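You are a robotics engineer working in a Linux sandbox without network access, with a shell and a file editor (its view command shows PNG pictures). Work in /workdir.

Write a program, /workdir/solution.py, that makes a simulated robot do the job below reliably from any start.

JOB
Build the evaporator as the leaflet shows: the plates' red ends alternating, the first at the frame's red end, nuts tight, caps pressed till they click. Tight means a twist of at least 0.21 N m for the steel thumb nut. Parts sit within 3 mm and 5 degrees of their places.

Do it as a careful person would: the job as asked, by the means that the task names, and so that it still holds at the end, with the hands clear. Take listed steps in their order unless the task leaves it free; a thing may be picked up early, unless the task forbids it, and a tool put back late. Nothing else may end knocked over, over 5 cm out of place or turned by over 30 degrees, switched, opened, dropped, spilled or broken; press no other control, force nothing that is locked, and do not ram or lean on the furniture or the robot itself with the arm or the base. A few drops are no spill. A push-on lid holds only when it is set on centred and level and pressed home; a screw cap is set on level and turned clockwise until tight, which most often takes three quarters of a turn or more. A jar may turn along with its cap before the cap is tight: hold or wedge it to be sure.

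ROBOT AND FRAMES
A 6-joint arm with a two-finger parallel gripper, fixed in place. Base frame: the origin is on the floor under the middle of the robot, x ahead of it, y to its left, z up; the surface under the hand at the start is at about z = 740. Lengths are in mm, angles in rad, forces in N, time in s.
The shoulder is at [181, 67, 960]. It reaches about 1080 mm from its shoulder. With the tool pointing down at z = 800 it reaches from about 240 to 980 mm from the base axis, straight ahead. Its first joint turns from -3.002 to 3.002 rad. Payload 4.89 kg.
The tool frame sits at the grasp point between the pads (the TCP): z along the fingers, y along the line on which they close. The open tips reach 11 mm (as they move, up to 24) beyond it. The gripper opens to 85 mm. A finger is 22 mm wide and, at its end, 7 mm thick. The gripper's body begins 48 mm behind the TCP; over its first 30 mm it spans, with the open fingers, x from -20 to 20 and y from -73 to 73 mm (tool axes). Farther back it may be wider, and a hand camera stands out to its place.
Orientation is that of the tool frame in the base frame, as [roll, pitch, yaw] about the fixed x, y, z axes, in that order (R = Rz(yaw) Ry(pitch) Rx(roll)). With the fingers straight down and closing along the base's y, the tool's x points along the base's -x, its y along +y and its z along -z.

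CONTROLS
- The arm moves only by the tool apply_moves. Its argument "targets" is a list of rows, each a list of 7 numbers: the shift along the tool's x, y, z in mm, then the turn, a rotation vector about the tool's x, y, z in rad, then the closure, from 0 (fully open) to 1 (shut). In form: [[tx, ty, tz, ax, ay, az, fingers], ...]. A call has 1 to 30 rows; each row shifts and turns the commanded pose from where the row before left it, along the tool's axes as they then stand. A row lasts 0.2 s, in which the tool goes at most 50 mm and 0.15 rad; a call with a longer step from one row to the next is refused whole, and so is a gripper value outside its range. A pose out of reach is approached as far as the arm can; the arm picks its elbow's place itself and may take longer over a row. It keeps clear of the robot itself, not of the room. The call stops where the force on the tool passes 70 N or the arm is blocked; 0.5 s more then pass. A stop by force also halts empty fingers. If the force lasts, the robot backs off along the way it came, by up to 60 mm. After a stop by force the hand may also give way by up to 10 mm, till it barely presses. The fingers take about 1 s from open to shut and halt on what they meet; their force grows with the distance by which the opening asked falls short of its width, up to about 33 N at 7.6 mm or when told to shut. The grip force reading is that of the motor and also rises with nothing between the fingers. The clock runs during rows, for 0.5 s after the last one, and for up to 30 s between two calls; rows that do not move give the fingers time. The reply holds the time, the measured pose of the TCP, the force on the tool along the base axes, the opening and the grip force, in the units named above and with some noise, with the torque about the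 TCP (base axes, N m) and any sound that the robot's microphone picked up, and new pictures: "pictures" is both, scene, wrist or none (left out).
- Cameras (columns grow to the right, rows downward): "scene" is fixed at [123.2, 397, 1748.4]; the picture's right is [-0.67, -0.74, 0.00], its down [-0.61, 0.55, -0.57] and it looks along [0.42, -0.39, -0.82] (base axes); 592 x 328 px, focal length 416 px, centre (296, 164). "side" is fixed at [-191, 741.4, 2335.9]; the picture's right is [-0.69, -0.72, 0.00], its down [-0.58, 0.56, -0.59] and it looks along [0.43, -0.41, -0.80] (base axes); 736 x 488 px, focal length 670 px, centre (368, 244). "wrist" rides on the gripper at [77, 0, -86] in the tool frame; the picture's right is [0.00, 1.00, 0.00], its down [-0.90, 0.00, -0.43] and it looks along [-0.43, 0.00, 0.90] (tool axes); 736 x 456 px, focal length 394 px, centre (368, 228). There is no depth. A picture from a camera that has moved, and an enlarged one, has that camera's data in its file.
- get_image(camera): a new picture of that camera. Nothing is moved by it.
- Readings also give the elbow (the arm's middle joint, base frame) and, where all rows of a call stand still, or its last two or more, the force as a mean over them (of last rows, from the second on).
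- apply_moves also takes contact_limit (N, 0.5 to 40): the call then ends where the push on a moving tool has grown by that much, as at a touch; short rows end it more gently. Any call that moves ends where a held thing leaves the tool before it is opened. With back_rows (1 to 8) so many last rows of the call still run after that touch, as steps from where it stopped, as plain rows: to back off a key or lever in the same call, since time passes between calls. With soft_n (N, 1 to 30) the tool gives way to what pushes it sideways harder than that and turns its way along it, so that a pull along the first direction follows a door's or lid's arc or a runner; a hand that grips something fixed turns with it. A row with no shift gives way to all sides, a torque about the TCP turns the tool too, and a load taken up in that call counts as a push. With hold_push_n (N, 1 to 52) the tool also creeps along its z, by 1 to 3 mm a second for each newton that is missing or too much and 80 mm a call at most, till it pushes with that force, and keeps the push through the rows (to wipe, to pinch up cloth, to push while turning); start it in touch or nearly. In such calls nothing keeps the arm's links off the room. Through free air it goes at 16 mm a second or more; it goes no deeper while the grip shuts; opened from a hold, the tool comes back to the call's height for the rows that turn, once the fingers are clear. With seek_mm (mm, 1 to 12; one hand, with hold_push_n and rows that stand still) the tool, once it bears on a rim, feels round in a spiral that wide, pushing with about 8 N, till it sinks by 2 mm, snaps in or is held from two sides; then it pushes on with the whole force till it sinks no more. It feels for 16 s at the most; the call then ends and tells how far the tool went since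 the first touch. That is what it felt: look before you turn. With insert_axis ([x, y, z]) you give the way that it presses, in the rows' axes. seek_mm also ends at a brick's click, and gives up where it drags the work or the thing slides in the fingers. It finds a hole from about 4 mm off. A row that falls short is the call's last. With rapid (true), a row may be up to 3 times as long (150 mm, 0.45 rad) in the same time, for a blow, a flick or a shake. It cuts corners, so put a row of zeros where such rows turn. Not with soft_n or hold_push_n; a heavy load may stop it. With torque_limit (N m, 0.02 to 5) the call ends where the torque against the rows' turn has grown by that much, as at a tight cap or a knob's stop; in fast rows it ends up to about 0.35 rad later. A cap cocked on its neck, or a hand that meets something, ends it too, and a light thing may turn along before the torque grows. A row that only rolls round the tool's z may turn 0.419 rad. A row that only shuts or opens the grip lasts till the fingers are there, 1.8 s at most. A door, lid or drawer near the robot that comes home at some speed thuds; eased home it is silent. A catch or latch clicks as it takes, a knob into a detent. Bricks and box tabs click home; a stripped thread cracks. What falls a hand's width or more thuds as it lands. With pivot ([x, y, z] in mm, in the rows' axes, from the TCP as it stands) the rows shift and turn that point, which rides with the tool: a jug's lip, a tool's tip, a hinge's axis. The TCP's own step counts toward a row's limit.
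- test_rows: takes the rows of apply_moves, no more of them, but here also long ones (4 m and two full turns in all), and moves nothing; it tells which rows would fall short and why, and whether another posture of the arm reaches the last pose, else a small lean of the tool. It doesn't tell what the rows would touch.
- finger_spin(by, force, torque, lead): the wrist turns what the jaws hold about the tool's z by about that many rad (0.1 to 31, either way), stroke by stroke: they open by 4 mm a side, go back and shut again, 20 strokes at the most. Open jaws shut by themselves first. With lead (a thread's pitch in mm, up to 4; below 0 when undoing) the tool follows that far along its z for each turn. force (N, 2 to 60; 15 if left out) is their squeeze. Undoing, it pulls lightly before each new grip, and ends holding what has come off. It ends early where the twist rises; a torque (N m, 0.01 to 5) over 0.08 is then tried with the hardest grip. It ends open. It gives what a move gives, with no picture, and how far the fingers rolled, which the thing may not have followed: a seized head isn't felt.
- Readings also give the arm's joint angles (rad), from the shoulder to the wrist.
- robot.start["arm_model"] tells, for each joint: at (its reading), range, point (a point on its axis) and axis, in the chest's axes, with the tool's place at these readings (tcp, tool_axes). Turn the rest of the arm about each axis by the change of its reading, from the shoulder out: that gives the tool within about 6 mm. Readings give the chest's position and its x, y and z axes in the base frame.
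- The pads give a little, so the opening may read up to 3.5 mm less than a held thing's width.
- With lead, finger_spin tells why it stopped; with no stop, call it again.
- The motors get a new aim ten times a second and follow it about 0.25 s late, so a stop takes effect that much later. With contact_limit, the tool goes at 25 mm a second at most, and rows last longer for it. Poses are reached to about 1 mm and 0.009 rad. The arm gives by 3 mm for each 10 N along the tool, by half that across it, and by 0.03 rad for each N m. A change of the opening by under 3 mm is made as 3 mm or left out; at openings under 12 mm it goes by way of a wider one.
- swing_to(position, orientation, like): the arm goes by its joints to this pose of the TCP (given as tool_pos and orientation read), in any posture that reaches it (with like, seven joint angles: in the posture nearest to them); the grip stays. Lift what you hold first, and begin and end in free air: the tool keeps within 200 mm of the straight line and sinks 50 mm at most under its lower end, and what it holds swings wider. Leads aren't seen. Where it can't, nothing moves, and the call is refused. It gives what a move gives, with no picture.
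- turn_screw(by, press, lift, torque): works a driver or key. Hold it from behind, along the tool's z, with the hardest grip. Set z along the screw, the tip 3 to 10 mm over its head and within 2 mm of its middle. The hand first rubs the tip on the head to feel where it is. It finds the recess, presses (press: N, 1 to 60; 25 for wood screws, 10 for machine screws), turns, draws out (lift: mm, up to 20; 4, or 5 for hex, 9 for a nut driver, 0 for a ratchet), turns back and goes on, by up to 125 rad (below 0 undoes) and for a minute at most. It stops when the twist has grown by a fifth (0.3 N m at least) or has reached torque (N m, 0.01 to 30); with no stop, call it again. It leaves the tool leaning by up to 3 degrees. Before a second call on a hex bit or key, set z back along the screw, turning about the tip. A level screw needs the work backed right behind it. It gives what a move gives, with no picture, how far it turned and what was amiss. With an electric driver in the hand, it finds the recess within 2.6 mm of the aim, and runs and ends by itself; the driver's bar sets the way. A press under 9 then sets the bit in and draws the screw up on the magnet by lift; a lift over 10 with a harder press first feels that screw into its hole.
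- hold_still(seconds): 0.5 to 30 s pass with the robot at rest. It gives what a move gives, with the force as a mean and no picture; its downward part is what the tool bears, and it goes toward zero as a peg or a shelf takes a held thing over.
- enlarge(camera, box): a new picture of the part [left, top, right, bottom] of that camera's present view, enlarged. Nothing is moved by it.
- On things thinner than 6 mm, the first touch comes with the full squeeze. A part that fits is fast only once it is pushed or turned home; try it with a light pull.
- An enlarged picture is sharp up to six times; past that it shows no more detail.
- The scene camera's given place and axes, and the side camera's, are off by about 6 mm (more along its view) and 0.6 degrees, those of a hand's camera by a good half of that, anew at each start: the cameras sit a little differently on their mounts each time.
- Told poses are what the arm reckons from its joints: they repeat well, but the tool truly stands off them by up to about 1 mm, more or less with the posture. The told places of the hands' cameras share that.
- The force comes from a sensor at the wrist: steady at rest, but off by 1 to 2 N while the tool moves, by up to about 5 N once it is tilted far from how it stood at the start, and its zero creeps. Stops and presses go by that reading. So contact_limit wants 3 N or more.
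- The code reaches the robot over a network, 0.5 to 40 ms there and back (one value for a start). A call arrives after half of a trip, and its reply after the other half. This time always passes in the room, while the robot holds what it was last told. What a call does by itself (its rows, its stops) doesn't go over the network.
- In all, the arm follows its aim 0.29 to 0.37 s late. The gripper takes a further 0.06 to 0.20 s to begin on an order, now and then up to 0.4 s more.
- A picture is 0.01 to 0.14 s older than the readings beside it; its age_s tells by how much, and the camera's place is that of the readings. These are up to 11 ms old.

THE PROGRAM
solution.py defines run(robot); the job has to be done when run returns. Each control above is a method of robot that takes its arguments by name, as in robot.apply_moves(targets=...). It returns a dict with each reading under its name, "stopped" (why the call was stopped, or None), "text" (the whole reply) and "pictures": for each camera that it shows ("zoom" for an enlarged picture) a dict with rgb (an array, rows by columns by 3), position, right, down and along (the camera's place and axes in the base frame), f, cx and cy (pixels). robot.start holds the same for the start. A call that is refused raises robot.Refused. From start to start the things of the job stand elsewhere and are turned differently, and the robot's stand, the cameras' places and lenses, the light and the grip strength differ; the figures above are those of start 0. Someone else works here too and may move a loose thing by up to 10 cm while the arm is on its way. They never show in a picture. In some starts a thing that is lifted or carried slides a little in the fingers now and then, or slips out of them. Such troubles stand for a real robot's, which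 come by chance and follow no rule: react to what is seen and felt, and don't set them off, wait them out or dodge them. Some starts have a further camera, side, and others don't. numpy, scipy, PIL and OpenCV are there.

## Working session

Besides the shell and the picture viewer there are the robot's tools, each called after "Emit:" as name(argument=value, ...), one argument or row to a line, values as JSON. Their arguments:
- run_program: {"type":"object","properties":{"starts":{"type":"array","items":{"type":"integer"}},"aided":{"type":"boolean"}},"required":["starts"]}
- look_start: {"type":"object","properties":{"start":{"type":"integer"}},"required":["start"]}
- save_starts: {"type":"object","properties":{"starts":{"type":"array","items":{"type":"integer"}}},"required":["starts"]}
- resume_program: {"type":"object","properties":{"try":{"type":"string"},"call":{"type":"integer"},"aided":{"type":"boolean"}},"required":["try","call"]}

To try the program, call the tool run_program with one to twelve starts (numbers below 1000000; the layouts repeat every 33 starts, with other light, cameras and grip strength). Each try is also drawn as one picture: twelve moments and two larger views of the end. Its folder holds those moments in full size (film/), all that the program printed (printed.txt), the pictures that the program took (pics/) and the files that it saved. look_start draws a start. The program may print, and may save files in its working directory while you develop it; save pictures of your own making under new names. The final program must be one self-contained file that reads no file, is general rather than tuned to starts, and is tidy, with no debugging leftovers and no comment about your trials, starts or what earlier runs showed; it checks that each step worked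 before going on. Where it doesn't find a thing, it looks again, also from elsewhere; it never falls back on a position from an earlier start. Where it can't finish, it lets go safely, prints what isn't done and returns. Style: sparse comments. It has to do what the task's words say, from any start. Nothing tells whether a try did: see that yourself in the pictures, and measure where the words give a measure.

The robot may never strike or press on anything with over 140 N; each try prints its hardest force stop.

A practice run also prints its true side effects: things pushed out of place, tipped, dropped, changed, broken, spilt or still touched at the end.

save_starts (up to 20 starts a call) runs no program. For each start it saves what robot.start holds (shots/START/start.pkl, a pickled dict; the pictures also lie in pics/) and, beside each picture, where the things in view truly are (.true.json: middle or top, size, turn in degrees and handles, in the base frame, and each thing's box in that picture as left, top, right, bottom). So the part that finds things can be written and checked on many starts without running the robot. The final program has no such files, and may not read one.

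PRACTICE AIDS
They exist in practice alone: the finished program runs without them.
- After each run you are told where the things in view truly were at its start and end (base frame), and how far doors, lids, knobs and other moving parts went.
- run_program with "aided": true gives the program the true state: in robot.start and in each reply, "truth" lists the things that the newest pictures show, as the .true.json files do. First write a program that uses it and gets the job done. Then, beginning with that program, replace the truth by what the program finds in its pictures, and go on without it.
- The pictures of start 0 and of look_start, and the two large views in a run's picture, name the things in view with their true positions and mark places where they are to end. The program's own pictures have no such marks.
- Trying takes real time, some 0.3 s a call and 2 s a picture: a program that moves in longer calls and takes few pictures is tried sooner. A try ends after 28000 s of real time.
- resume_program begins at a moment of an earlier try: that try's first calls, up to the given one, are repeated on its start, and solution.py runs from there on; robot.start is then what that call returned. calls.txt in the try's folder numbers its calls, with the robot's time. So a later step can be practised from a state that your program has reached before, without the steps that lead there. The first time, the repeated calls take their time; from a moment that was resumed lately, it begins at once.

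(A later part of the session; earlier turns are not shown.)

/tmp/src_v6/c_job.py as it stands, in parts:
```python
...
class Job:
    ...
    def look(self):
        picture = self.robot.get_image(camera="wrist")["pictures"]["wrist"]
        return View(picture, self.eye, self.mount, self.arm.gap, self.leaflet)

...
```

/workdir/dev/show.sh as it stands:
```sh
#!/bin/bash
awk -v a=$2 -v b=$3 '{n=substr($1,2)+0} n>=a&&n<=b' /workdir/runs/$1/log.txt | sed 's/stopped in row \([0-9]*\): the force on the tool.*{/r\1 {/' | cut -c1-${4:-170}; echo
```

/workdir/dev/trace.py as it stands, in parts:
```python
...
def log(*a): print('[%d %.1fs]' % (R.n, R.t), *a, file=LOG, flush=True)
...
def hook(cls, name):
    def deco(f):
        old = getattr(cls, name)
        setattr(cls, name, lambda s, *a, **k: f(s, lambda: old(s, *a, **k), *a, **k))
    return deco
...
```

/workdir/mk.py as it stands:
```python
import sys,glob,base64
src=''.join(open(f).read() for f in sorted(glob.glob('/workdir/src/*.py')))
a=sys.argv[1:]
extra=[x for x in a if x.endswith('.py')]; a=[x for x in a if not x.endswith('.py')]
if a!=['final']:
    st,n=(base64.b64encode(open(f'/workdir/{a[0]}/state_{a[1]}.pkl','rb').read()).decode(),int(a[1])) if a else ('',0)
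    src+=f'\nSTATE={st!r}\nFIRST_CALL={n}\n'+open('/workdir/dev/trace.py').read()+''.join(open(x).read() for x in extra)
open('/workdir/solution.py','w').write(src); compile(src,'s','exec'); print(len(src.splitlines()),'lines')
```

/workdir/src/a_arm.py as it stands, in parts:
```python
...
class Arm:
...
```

```bash
cd /workdir && dev/show.sh 032_start77 826 900 | cut -c1-250; cat dev/pics.py; cat dev/lib.py
```

```text
[827 1266.0s]    frame True share 0.95 n 70 firm 24 z 794.7 off [-0.52, 1.62, -1.29] moved [0.0, 0.0] 0.0
[827 1266.0s]  seated True share 1.00 n 48 firm 20 z 810.5 [-1.1 -1.2 -0. ] r[-0. -0.  0.]
[827 1266.0s]  sounds ['snap']
[827 1266.0s] STEP cap 2
[827 1266.0s]  take cap [ 234.5 -799.1  740. ] y0.0 tilt0.0
[837 1277.0s]    held True share 1.00 n 22 firm 5 z 740.1 moved [0.11, 0.62, -0.0] [ 0. -0.  0.] gap 21.6
[838 1279.0s]  take -> True share 1.00 n 22 firm 5 z 740.1 gap 21.6 lean 0.00 roll 0.05
[839 1281.5s]    ! {} [545.5, -627.7, 882.1] F [-1.2, 0.5, 0.0] gap 0.0 stopped in row 9: the held thing left the tool; the commande {'heard': 'thud'}
[839 1281.5s] SLIPPED cap gap 0.0 [ 545.5 -627.7  882.1]
[842 1285.2s] PUT ASIDE at [ 545.4 -627.8  882.1]
[843 1285.2s]    frame True share 1.00 n 52 firm 21 z 796.0 off [-0.6, 1.82, 0.0] moved [0.0, 0.0] 0.0
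[845 1287.0s]    frame True share 1.00 n 138 firm 40 z 794.4 off [0.15, 1.18, -1.63] moved [0.0, 0.0] 0.0
[847 1290.2s]    frame False share 0.82 n 93 firm 13 z 796.4 off [-2.66, -0.53, 0.36] moved [0.0, 0.0] 0.0
[849 1295.5s]    frame True share 0.96 n 123 firm 38 z 794.6 off [0.76, 1.4, -1.42] moved [0.0, 0.0] 0.0
[849 1295.5s]  seated False share 0.31 n 15 firm 5 z 810.5 [-3.8  2.9  0. ] r[-0.  0.  0.]
[851 1298.7s] SEARCHED cap 2 [('cap', '[ 249.6 -860.4  740. ] y0.0 tilt0.0'), ('cap', '[ 375.4 -914.4  740. ] y0.0 tilt0.0'), ('lying cap', '[ 413.3 -660.6  740. ] y116.9
[851 1298.7s]  take lying cap [ 413.3 -660.6  740. ] y116.9 tilt0.0
[857 1314.7s]    ! {'contact_limit': 6} [412.2, -656.2, 778.6] F [-0.2, 0.6, 1.3] gap 36.0 r8 {}
[859 1316.5s]  take -> False share 0.86 n 38 firm 10 z 740.0 gap 36.0 lean 0.20 roll -0.12
[861 1318.0s] SEARCHED cap 2 [('cap', '[ 374.6 -913.6  740. ] y-0.0 tilt0.0'), ('cap', '[ 250.3 -862.3  740. ] y0.0 tilt0.0'), ('lying cap', '[ 413.3 -659.8  740. ] y114.
[861 1318.0s]  take lying cap [ 413.3 -659.8  740. ] y114.6 tilt0.0
[867 1326.8s]    ! {'contact_limit': 6} [412.5, -656.1, 778.1] F [-0.7, 1.0, 0.8] gap 36.4 r9 {}
[869 1328.7s]  take -> False share 0.86 n 38 firm 10 z 740.0 gap 36.4 lean 0.19 roll -0.12
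[871 1330.2s] SEARCHED cap 2 [('cap', '[ 375.1 -913.5  740. ] y-0.0 tilt0.0'), ('cap', '[ 250.7 -861.9  740. ] y0.0 tilt0.0'), ('lying cap', '[ 413.6 -659.7  740. ] y114.
[871 1330.2s]  take lying cap [ 413.6 -659.7  740. ] y114.5 tilt0.0
[881 1342.6s]    ! {'contact_limit': 6} [411.5, -656.4, 778.5] F [-0.5, 0.6, 0.9] gap 35.6 r9 {}
[883 1344.4s]  take -> False share 0.86 n 38 firm 10 z 740.0 gap 35.6 lean 0.20 roll -0.12
[885 1345.9s] SEARCHED cap 2 [('cap', '[ 374.7 -913.8  740. ] y-0.0 tilt0.0'), ('cap', '[ 250.3 -862.3  740. ] y0.0 tilt0.0'), ('lying cap', '[ 413.3 -659.9  740. ] y114.
[885 1345.9s]  take lying cap [ 413.3 -659.9  740. ] y114.2 tilt0.0
[892 1355.2s]    ! {'contact_limit': 6} [411.3, -656.4, 778.5] F [-0.6, 0.8, 0.6] gap 36.0 r9 {}
[894 1357.0s]  take -> False share 0.86 n 38 firm 10 z 740.0 gap 36.0 lean 0.20 roll -0.11
[896 1358.5s] SEARCHED cap 2 [('cap', '[ 374.8 -913.7  740. ] y-0.0 tilt0.0'), ('cap', '[ 250.5 -862.3  740. ] y0.0 tilt0.0'), ('lying cap', '[ 413.4 -659.8  740. ] y115.
[896 1358.5s]  take lying cap [ 413.4 -659.8  740. ] y115.2 tilt0.0

import sys,cv2,numpy as np,glob,os
def picfile(r,n):
    r=f'/workdir/runs/{r}'
    calls=[int(l.split()[0]) for l in open(r+'/calls.txt') if 'get_image' in l]
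    F=sorted((f for f in glob.glob(r+'/pics/*_wrist.png') if int(os.path.basename(f).split('_')[0])>0),key=lambda f:int(os.path.basename(f).split('_')[0]))
    n=max(c for c in calls if c<=n)
    return F[calls.index(n)-len(calls)],n
if __name__=='__main__':
  I=[]
  for a in sys.argv[1:]:
    r,ns=a.split(':')
    for n in ns.split(','):
        f,n=picfile(r,int(n))
        im=cv2.resize(cv2.imread(f),(736,456)); cv2.putText(im,f'{r} {n}',(5,18),0,.6,(0,0,255),2); I.append(im)
  n=2 if len(I)<=4 else 3
  I+=[I[0]*0]*(-len(I)%n)
  M=np.vstack([np.hstack(I[i:i+n]) for i in range(0,len(I),n)])
  if n==3: M=cv2.resize(M,None,fx=.7,fy=.7,interpolation=cv2.INTER_AREA)
  cv2.imwrite('/workdir/m1.png',M)
import sys,pickle,glob,time,os
for _f in sorted(glob.glob('/workdir/src/*.py')): exec(compile(open(_f).read(),_f,'exec'))
np.set_printoptions(precision=2,suppress=True,linewidth=200,legacy='1.25')
_f0=Fit.__init__
def _f1(s,edges,*a,**k): _f0(s,edges,*a,**k); s.edges=edges
Fit.__init__=_f1
def tool(r): return Pose(r['tool_pos'],Rotation.from_euler('xyz',r['orientation']).as_matrix())
def mk(e,i=0,mount=np.zeros(6),white=None):
    r,L=e; return View(L[i],tool(r).inv()@camera_of(L[i]),mount,r['finger_gap'],[])
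NAMES={FRAME:'frame',PLATE:'channel',COVER:'pressure',NUT:'nut',CAP:'cap'}
CAL=pickle.load(open('/workdir/dev/cal14.pkl','rb'))
def draw(v,fit,reach=1.5,sc=2,screens=(),im=None):
    if im is None: im=cv2.resize(np.clip(v.rgb[:,:,::-1]*150,0,255).astype(np.uint8),None,fx=sc,fy=sc,interpolation=cv2.INTER_CUBIC)
    if fit is None: return im
    P,n,found,shown,pix=v.match(fit.edges,fit.pose,reach,screens); r=(n*(P-v.camera.t)).sum(1)
    for p,f,s,e in zip(v.pixels(P),found,shown,r):
        if np.abs(p).max()<5000: cv2.circle(im,(int((p[0]+.5)*sc*4),int((p[1]+.5)*sc*4)),5,(255,0,255) if not s else (0,0,255) if not f else (0,255,0) if abs(e)<max(.45,.7*pix) else (0,200,255),-1,cv2.LINE_AA,2)
    return im
def sheet(I,n=2,name='/workdir/m1.png',size=None):
    I=[cv2.resize(i,size or I[0].shape[1::-1],interpolation=cv2.INTER_AREA) for i in I]; I+=[I[0]*0]*(-len(I)%n)
    cv2.imwrite(name,np.vstack([np.hstack(I[i:i+n]) for i in range(0,len(I),n)]))

import json
from pics import picfile
KINDS=[PLATE,COVER,NUT,CAP,LYING_NUT,LYING_CAP]
class _A(Arm):
    def __init__(s): s.base=vec(181,67,960)
def replay(r,n):
    """job state and view at a call"""
    f,n=picfile(r,n); d=pickle.load(open(f'/workdir/runs/{r}/looks.pkl','rb'))[n]
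    p=json.load(open(f[:-3]+'json')); p['rgb']=cv2.imread(f)[:,:,::-1]
    j=Job.__new__(Job); P=lambda p:Pose(*p); j.arm=_A()
    if 'base' in d: j.arm.base=d['base']
    j.eye,j.mount,j.frame,j.leaflet,j.racks=P(d['eye']),d['mount'],P(d['frame']),[(P(p),b) for p,b in d['leaflet']],[(P(p),b) for p,b in d['racks']]
    j.loose={k:[P(p) for p in L] for k,L in zip(KINDS,d['loose']+[[],[]])}; j.built=[(KINDS[k],P(p)) for k,p in d['built']]
    j.sightings=[]; j.missed=[]; j.berths={k:[P(p) for p in L] for k,L in zip(KINDS,d.get('berths',[]))}
    j.held,j.in_hand=(KINDS[d['held'][0]],Pose(*d['held'][1:])) if d['held'] else (None,None)
    return j,View(p,j.eye,j.mount,d['gap'],j.leaflet)
```

View /workdir/runs/032_start76/film.png

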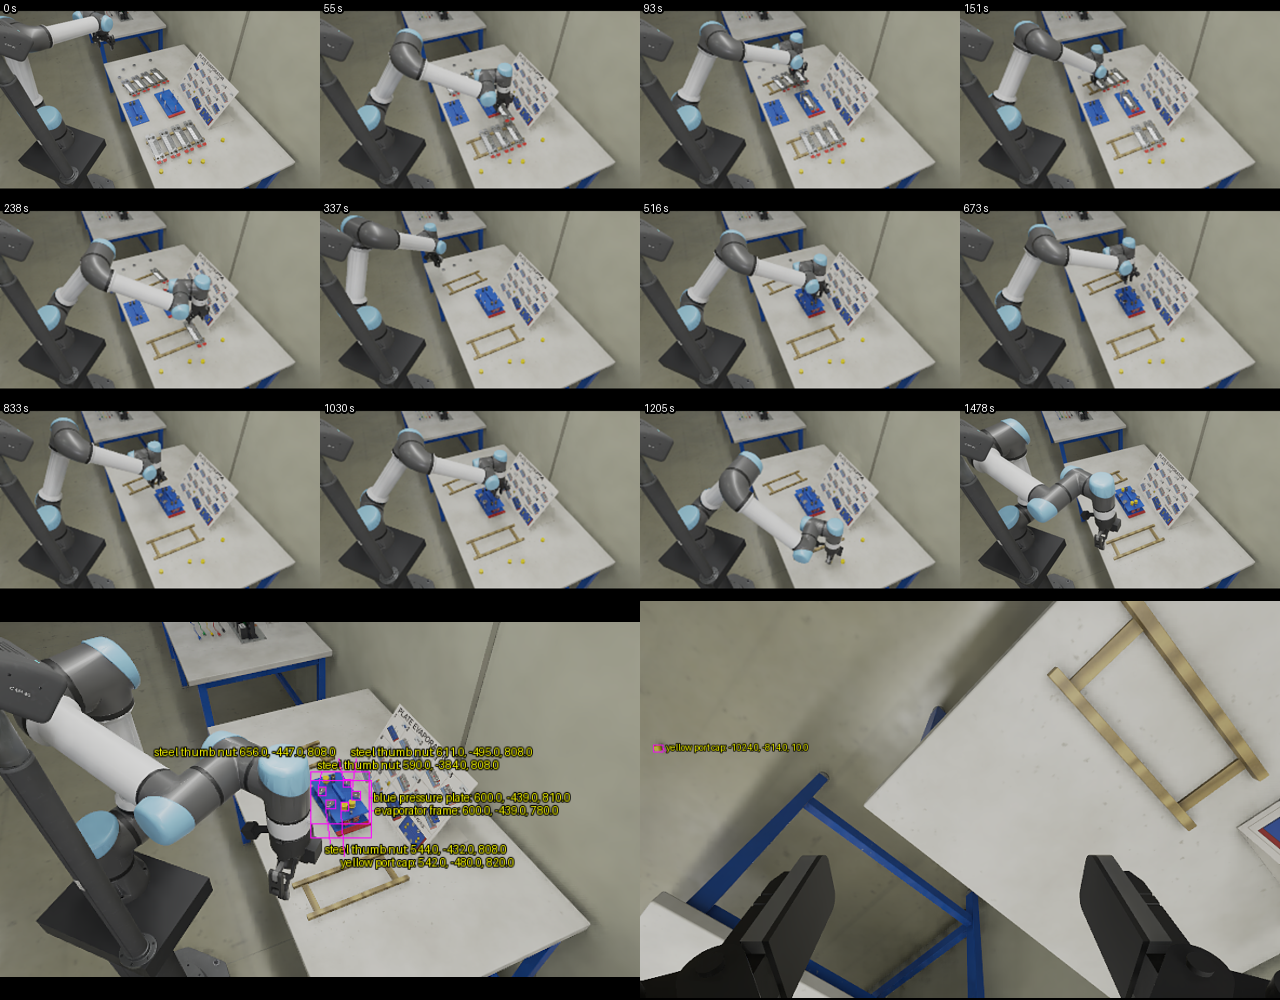

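```bash
cd /workdir && dev/show.sh 032_start76 735 780 | cut -c1-250; sed -n 755,780p runs/032_start76/calls.txt | tr '\n' ';'; python dev/pics.py 032_start76:757,761,765,768,770,775
```

```text
[751 1110.1s]    stroke [0.31, 0.43] to 0.26 [0.21, 0.25, 0.27, 0.27, 0.27, 0.28, 0.27, 0.32, 0.26, 0.31, 0.33, 0.32, 0.34, 0.35, 0.31, 0.3, 0.35, 0.35, 0.36, 0.36, 0.28,
[752 1111.4s] STEP cap 1
[752 1111.4s]  take cap [ 122.9 -571.4  740. ] y-0.0 tilt0.0
[761 1121.6s]    held True share 0.95 n 21 firm 4 z 740.0 moved [0.49, -0.44, -0.0] [ 0.  0. -0.] gap 21.1
[762 1123.5s]  take -> True share 0.95 n 21 firm 4 z 740.0 gap 21.1 lean 0.00 roll 0.01
[764 1126.6s]    held False share 0.56 n 9 firm 0 z 856.1 moved [0.0, 0.0, 0.0] [0. 0. 0.] gap 18.5
[775 1148.2s]    ! {} [431.4, -246.5, 873.9] F [-0.8, 0.4, -0.7] gap 85.1  {'heard': 'thud, thud, thud'}
[778 1153.1s] PUT ASIDE at [ 431.4 -246.6  873.8]

755 1116.2 s apply_moves;756 1117.4 s apply_moves;757 1117.4 s get_image;758 1119.9 s apply_moves;759 1119.9 s get_image;760 1121.6 s apply_moves;761 1121.6 s get_image;762 1123.5 s apply_moves;763 1126.6 s apply_moves;764 1126.6 s get_image;765 1127.7 s apply_moves;766 1128.7 s apply_moves;767 1132.2 s apply_moves;768 1136.3 s apply_moves;769 1137.3 s apply_moves;770 1138.4 s apply_moves;771 1141.0 s apply_moves;772 1143.3 s apply_moves;773 1145.3 s apply_moves;774 1146.4 s apply_moves;775 1148.2 s apply_moves;776 1150.6 s apply_moves;777 1152.1 s apply_moves;778 1153.1 s apply_moves;779 1155.9 s apply_moves;780 1155.9 s get_image;
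```

View /workdir/m1.png

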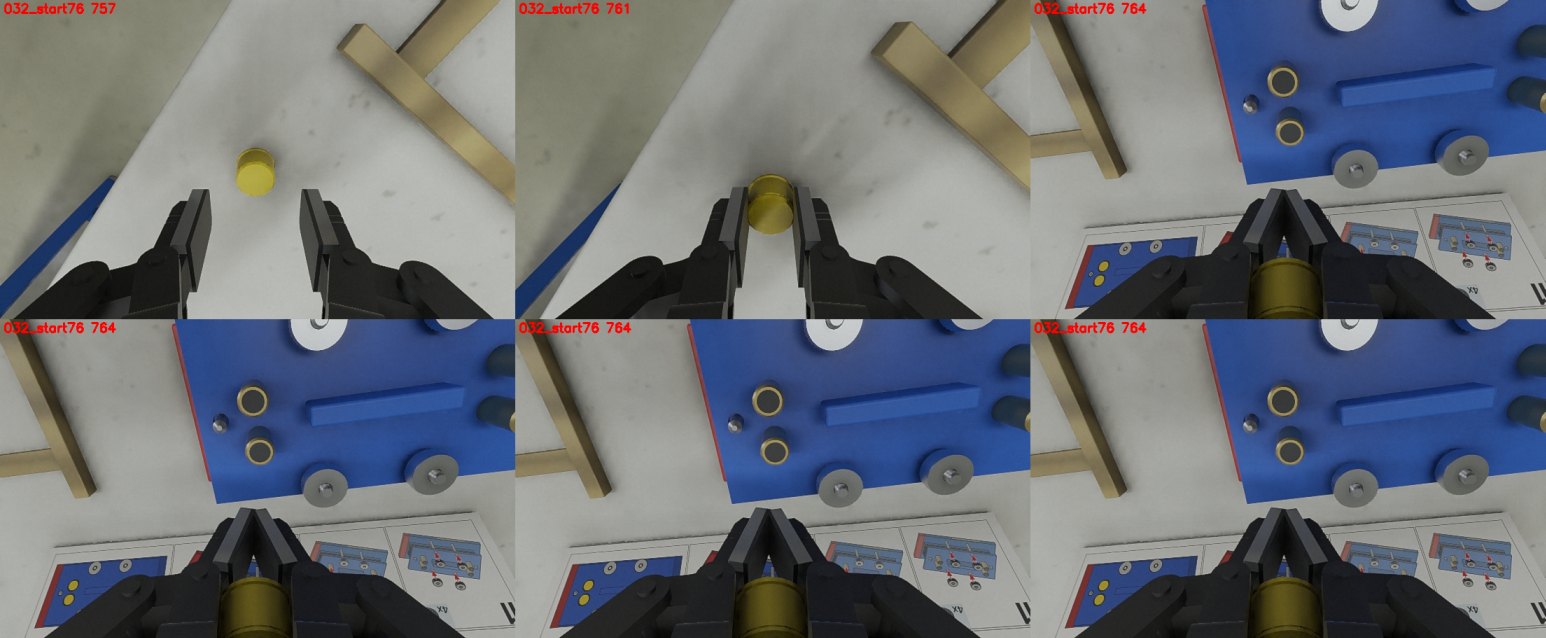

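```bash
cd /workdir && python dev/pics.py 032_start77:851,853,856,858,868,882
```

```text
(no output)
```

View /workdir/m1.png

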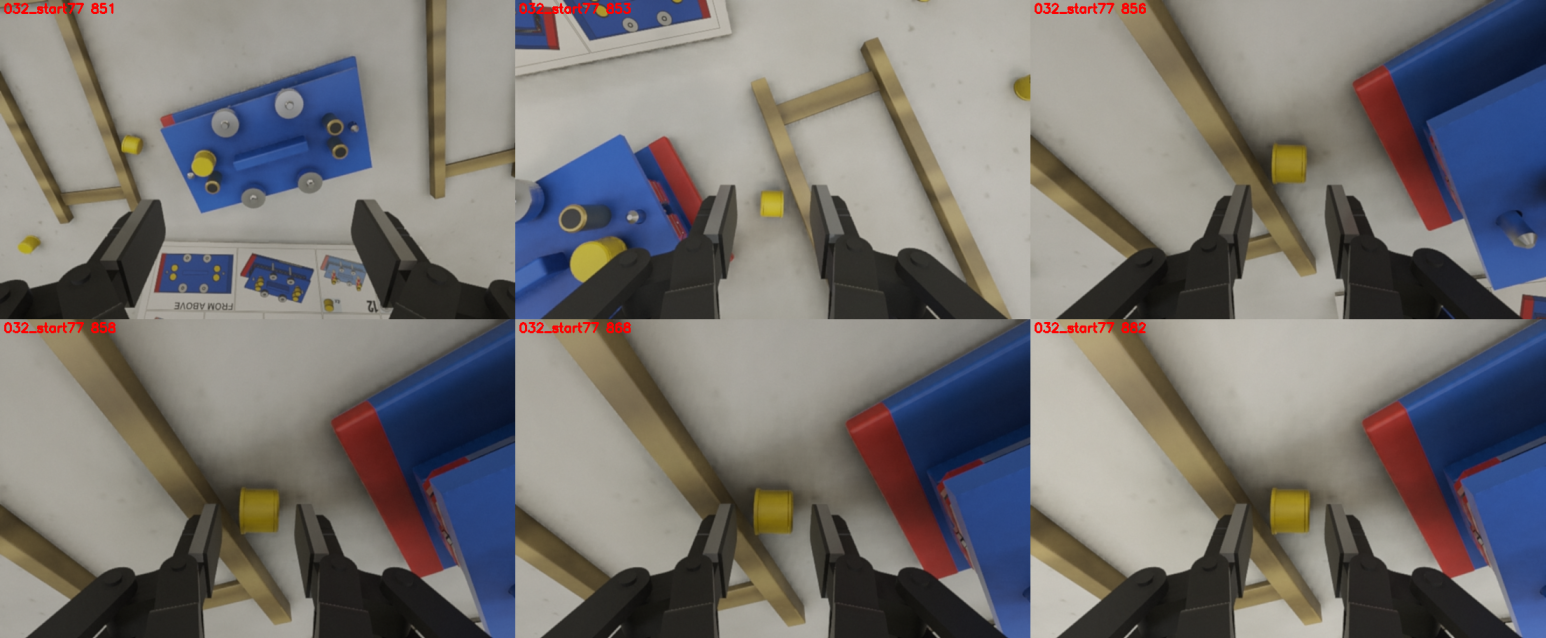

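```bash
cd /workdir && for f in x1 x2 x4 x5; do echo "--- $f"; cat dev/$f.py; done; ls runs/032_start76/*.pkl runs/032_start77/*.pkl runs/032_start71/*.pkl | xargs -n1 basename | tr '\n' ' '; dev/show.sh 032_start71 440 500 | cut -c1-220 | grep -v "frame True"
```

```text
--- x1

def _run(robot):
    j = Job(robot); arm = j.arm; j.begin(); out = []
    j.fetch(COVER); j.place(flat(0, 0, BED), STUD_TOP, 4); j.let_go()
    spot = j.clear_spot(); log('spot', fl(spot))
    def shots(tag):
        j.rise()
        r, b = norm((spot.t - arm.base)[:2]), arm.bearing(spot.t)
        for i, (back, z, turn, side) in enumerate([(0, 134, 0, 0), (0, 134, 1.57, 0), (0, 134, -0.8, 0), (60, 250, 0, 0), (20, 250, 1.57, -50), (20, 250, -1.57, 50), (120, 320, 0, 150)]):
            j.look_from(r - back, b + side / r, TABLE + z, turn); out.append((tag, i, R.n, spot.t, spot.yaw))
        j.go(j.raised(spot @ Pose([0, 0, 30], down(0))), 46)
        arm.move(spot @ Pose([0, 0, 58], down(0))); j.look(); out.append((tag, 7, R.n, spot.t, spot.yaw))
    for part in (NUT, CAP):
        j.fetch(part)
        tool = min((spot @ flat(0, 0, 0, a) @ j.in_hand.inv() for a in np.arange(0, 6.28, .1)), key=lambda t: norm(t.R[:, 0] + spot.R[:, 0]))
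        home = j.taken_at; j.set_down(tool)
        for k in range(4):
            ok = j.tip_over(part, spot, k % 2); log('tip', part.name, k, ok, arm.gap, arm.force)
            if k != 2: shots('%s%d' % (part.name, k + 1))
        j.rise(); j.loose[part] = [flat(*spot.t)]
        if j.take(part, j.loose[part][0], j.choose_grip(part, j.loose[part][0])): j.set_down(home); j.rise()
    pickle.dump(out, open('shots.pkl', 'wb'))
--- x2

def _run(robot):
    j = Job(robot); arm = j.arm; j.begin(); rng = np.random.default_rng(int(abs(j.frame.t[0])))
    j.fetch(COVER); j.place(flat(0, 0, BED), STUD_TOP, 4); j.let_go()
    for part in (NUT, NUT, NUT, CAP, CAP, CAP):
        for n in range(4):
            try:
                j.fetch(part); break
            except Slipped:
                j.put_aside(); j.lost_at = arm.aim.t
        home = j.taken_at
        s = rng.uniform(0, 0.65); t = home.t + s * (j.frame.t - home.t)
        t[2] = CARRY + 25
        j.go(Pose(t, down(arm.bearing(t) + rng.uniform(-1, 1), rng.uniform(0.0, 0.8))))
        j.held = None; arm.grip(45); log('DROPPED', part.name, arm.pose.t); BRIEF.append('|drop@%d' % R.n); j.lost_at = arm.aim.t
        for n in range(4):
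            try:
                j.fetch(part); j.set_down(home); break
            except Slipped:
                j.put_aside(); j.lost_at = arm.aim.t
        j.lost_at = None; j.loose[part].append(flat(*home.at([0, 0, 15])[:2], TABLE))
--- x4

LAST_STEP = 10
@hook(Job, 'fetch')
def _(s, f, part):
    if not getattr(s, 'once', 0):
        s.once = 1; s.held = PLATE; s.in_hand = Pose([0,0,0]); s.loose[PLATE] = []; raise Slipped
    f()
--- x5

LAST_STEP = 10
looks.pkl state_0.pkl state_100.pkl state_128.pkl state_149.pkl state_171.pkl state_192.pkl state_212.pkl state_245.pkl state_307.pkl state_31.pkl state_369.pkl state_429.pkl state_53.pkl state_558.pkl state_79.pkl state_815.pkl state_841.pkl state_863.pkl state_952.pkl looks.pkl state_0.pkl state_100.pkl state_124.pkl state_146.pkl state_167.pkl state_192.pkl state_216.pkl state_238.pkl state_307.pkl state_31.pkl state_367.pkl state_433.pkl state_497.pkl state_52.pkl state_752.pkl state_77.pkl state_829.pkl state_909.pkl state_958.pkl looks.pkl state_0.pkl state_121.pkl state_145.pkl state_164.pkl state_186.pkl state_212.pkl state_240.pkl state_268.pkl state_31.pkl state_342.pkl state_409.pkl state_471.pkl state_536.pkl state_54.pkl state_79.pkl state_800.pkl state_827.pkl [444 676.3s]    held True share 1.00 n 35 firm 11 z 740.0 moved [0.54, 0.4, -0.0] [0. 0. 0.] gap 26.8
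[445 678.0s]    ! {} [866.3, -402.1, 856.7] F [0.6, -0.1, -0.6] gap 0.0 stopped in row 5: the held thing left the tool; the commande {}
[445 678.0s] SLIPPED nut gap 0.0 [ 866.3 -402.1  856.7]
[448 681.6s] PUT ASIDE at [ 866.4 -402.   873.8]
[454 696.7s] SEARCHED nut 6 [('lying nut', '[ 850.  -407.8  740. ] y111.7 tilt0.0')]
[454 696.7s]  take lying nut [ 850.  -407.8  740. ] y111.7 tilt0.0
[466 712.9s]    held True share 0.93 n 14 firm 4 z 739.9 moved [0.28, 1.39, 0.0] [-0.   0.   1.7] gap 14.8
[467 714.9s]  take -> True share 0.93 n 14 firm 4 z 739.9 gap 14.8 lean 0.00 roll 0.56
[467 714.9s] STAND UP lying nut
[475 730.5s]    ! {'contact_limit': 4} [345.6, -375.5, 770.7] F [0.4, -0.4, 0.3] gap 14.8 r10 {}
[490 756.7s]    ! {'contact_limit': 4} [350.0, -368.2, 768.1] F [0.7, -0.4, -0.1] gap 28.1 r6 {}
[492 759.5s]   tip True True
[493 761.4s]  take nut [ 343.8 -375.3  740. ] y-126.6 tilt0.0
```

```bash
cd /workdir && cat > dev/x7.py <<'E'

LAST_STEP = 16
BITE = 6
@hook(Job, 'take')
def _(s, f, part, pose, grip):
    old = Arm.grip
    Arm.grip = lambda a, gap: old(a, gap or part.width - BITE)
    try: return f()
    finally: Arm.grip = old
@hook(Job, 'rise')
def _(s, f):
    try: f()
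    finally:
        if s.held: s.look(); log('risen gap', s.arm.gap, 'ff', s.arm.read['finger_force'])
E
python mk.py runs/032_start76 752 dev/x7.py
```

```text
1536 lines
```

Emit:
resume_program(
  try="runs/032_start76",
  call=752,
)

```text
start 76: the program ran to its end; ended at 1297 s after 127 calls; force stops 0; side effects: none; picture: runs/033_start76/film.png
truly, at the start (base frame, mm): evaporator frame middle [600.0, -439.0, 780.0], turned -133.0 degrees; channel plate middle [639.0, -124.0, 756.0], turned -124.0 degrees; channel plate middle [239.0, -492.0, 756.0], turned -135.0 degrees; channel plate middle [706.0, -173.0, 756.0], turned -125.0 degrees; channel plate middle [299.0, -550.0, 756.0], turned -136.0 degrees; channel plate middle [773.0, -222.0, 756.0], turned -124.0 degrees; channel plate middle [359.0, -608.0, 756.0], turned -135.0 degrees; channel plate middle [841.0, -270.0, 756.0], turned -125.0 degrees; channel plate middle [418.0, -665.0, 756.0], turned -136.0 degrees; blue pressure plate middle [448.0, -263.0, 756.0], turned -135.0 degrees; steel thumb nut middle [715.0, 8.0, 748.0], turned -151.0 degrees; steel thumb nut middle [810.0, 26.0, 748.0], turned 119.0 degrees; steel thumb nut middle [892.0, -29.0, 748.0], turned -172.0 degrees; steel thumb nut middle [1006.0, -123.0, 748.0], turned 107.0 degrees; yellow port cap middle [233.0, -694.0, 749.0], turned -144.0 degrees; yellow port cap middle [124.0, -572.0, 749.0], turned 52.0 degrees
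truly, at the end (base frame, mm): evaporator frame middle [600.0, -439.0, 780.0], turned -133.0 degrees; channel plate middle [600.0, -439.0, 769.0], turned 46.0 degrees; channel plate middle [599.0, -440.0, 766.0], turned -134.0 degrees; channel plate middle [600.0, -440.0, 776.0], turned 46.0 degrees; channel plate middle [600.0, -439.0, 773.0], turned -134.0 degrees; channel plate middle [600.0, -439.0, 784.0], turned 46.0 degrees; channel plate middle [600.0, -439.0, 780.0], turned -134.0 degrees; channel plate middle [600.0, -439.0, 792.0], turned 46.0 degrees; channel plate middle [600.0, -440.0, 788.0], turned -134.0 degrees; blue pressure plate middle [600.0, -439.0, 810.0], turned -134.0 degrees; steel thumb nut middle [590.0, -384.0, 808.0], turned 174.0 degrees; steel thumb nut middle [611.0, -495.0, 808.0], turned 75.0 degrees; steel thumb nut middle [544.0, -432.0, 808.0], turned 38.0 degrees; steel thumb nut middle [656.0, -447.0, 808.0], turned -58.0 degrees; yellow port cap middle [233.0, -694.0, 749.0], turned -144.0 degrees; yellow port cap middle [542.0, -480.0, 820.0], turned 107.0 degrees
The evaporator is built.
879 slip cap@764 search cap@767+2 miss cap@771 standup lying cap@783 standup cap@815
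```

```bash
cd /workdir && dev/show.sh 033_start76 752 880 | cut -c1-220 | grep -v "frame True"; python dev/pics.py 033_start76:763,769,771,782,800,815
```

```text
[752 0.0s] STEP cap 1
[752 0.0s]  take cap [ 122.9 -571.4  740. ] y-0.0 tilt0.0
[761 1122.0s]    held True share 0.95 n 21 firm 4 z 740.1 moved [0.45, -0.8, -0.0] [ 0.  0. -0.] gap 21.1
[763 1124.0s] risen gap 21.1 ff 19.6
[763 1124.0s]  take -> True share 0.95 n 21 firm 4 z 740.1 gap 21.1 lean 0.00 roll 0.00
[764 1125.8s]    ! {} [312.9, -548.2, 881.8] F [-1.7, 0.4, -0.1] gap 14.5 stopped in row 5: the held thing left the tool; the commande {}
[764 1125.8s] SLIPPED cap gap 14.5 [ 312.9 -548.2  881.8]
[767 1129.9s] PUT ASIDE at [ 312.7 -548.4  881.8]
[769 1131.3s] SEARCHED cap 2 [('cap', '[ 258.3 -756.9  740. ] y0.0 tilt0.0'), ('cap', '[ 433.7 -829.8  740. ] y0.0 tilt0.0'), ('cap', '[ 232.2 -692.   740. ] y-0.0 tilt0.
[769 1131.3s]  take cap [ 380.7 -577.1  740. ] y0.0 tilt0.0
[771 1135.0s]  take -> False share 0.21 n 10 firm 4 z 740.0 gap 40.3 lean 0.40 roll 0.92
[771 1135.0s]  take lying cap [ 379.6 -576.5  740. ] y47.6 tilt0.0
[781 1145.0s]    held False share 0.93 n 14 firm 2 z 740.2 moved [0.0, 0.0, 0.0] [0. 0. 0.] gap 18.2
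[783 1147.0s] risen gap 18.2 ff 26.8
[783 1147.0s]  take -> True share 0.93 n 14 firm 2 z 740.2 gap 18.2 lean 0.80 roll 0.64
[783 1147.0s] STAND UP lying cap
[786 1157.2s]    ! {'contact_limit': 4} [445.3, -260.0, 768.5] F [0.4, 1.8, 0.2] gap 18.2 r10 {}
[801 1183.5s]   tip True True
[802 1185.3s]  take cap [ 431.9 -246.8  740. ] y46.5 tilt0.0
[813 1198.2s]    held True share 1.00 n 21 firm 4 z 740.2 moved [0.48, 0.2, 0.0] [-0. -0.  0.] gap 20.8
[815 1200.2s] risen gap 20.8 ff 19.4
[815 1200.2s]  take -> True share 1.00 n 21 firm 4 z 740.2 gap 20.8 lean 0.00 roll 0.02
[815 1200.2s] STAND UP cap
[820 1210.2s]    ! {'contact_limit': 4} [432.0, -247.1, 772.8] F [-0.4, 1.0, 0.5] gap 20.8 r10 {}
[834 1235.7s]   tip False True
[847 1256.3s]    ! {'contact_limit': 4} [422.9, -256.0, 767.5] F [0.5, -1.6, -0.1] gap 21.1 r6 {}
[849 1259.0s]   tip True True
[850 1260.8s]  take cap [ 431.9 -246.8  740. ] y46.5 tilt0.0
[863 1275.6s]    held True share 0.95 n 20 firm 4 z 740.0 moved [0.3, -0.43, -0.0] [ 0.  0. -0.] gap 20.8
[865 1277.5s] risen gap 20.8 ff 19.0
[865 1277.5s]  take -> True share 0.95 n 20 firm 4 z 740.0 gap 20.8 lean 0.00 roll 0.02
[867 1279.8s]    held True share 1.00 n 21 firm 4 z 850.4 moved [-0.02, -0.02, -0.18] [ 0. -0.  0.] gap 20.8
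[867 1279.8s]    post share 1.00 n 32 firm 16 z 740.0 off [-0.87, 0.17, 0.0]
[872 1287.1s]    ! {'contact_limit': 5} [541.0, -479.2, 844.3] F [-1.0, -0.4, 1.1] gap 20.8 r8 {}
[872 1287.1s]  placed: over by [-0.2  0.   1. ] F [-1.  -0.4  1.1]
[873 1290.3s]    ! {'contact_limit': 17} [541.6, -479.9, 839.4] F [-1.9, 0.9, 15.8] gap 20.8  {'heard': 'snap'}
[876 1293.4s]  seated True share 1.00 n 48 firm 20 z 810.5 [ 0.6 -0.8 -0. ] r[-0.  0.  0.]
[876 1293.4s]  sounds ['snap']
[879 1297.2s] END
```

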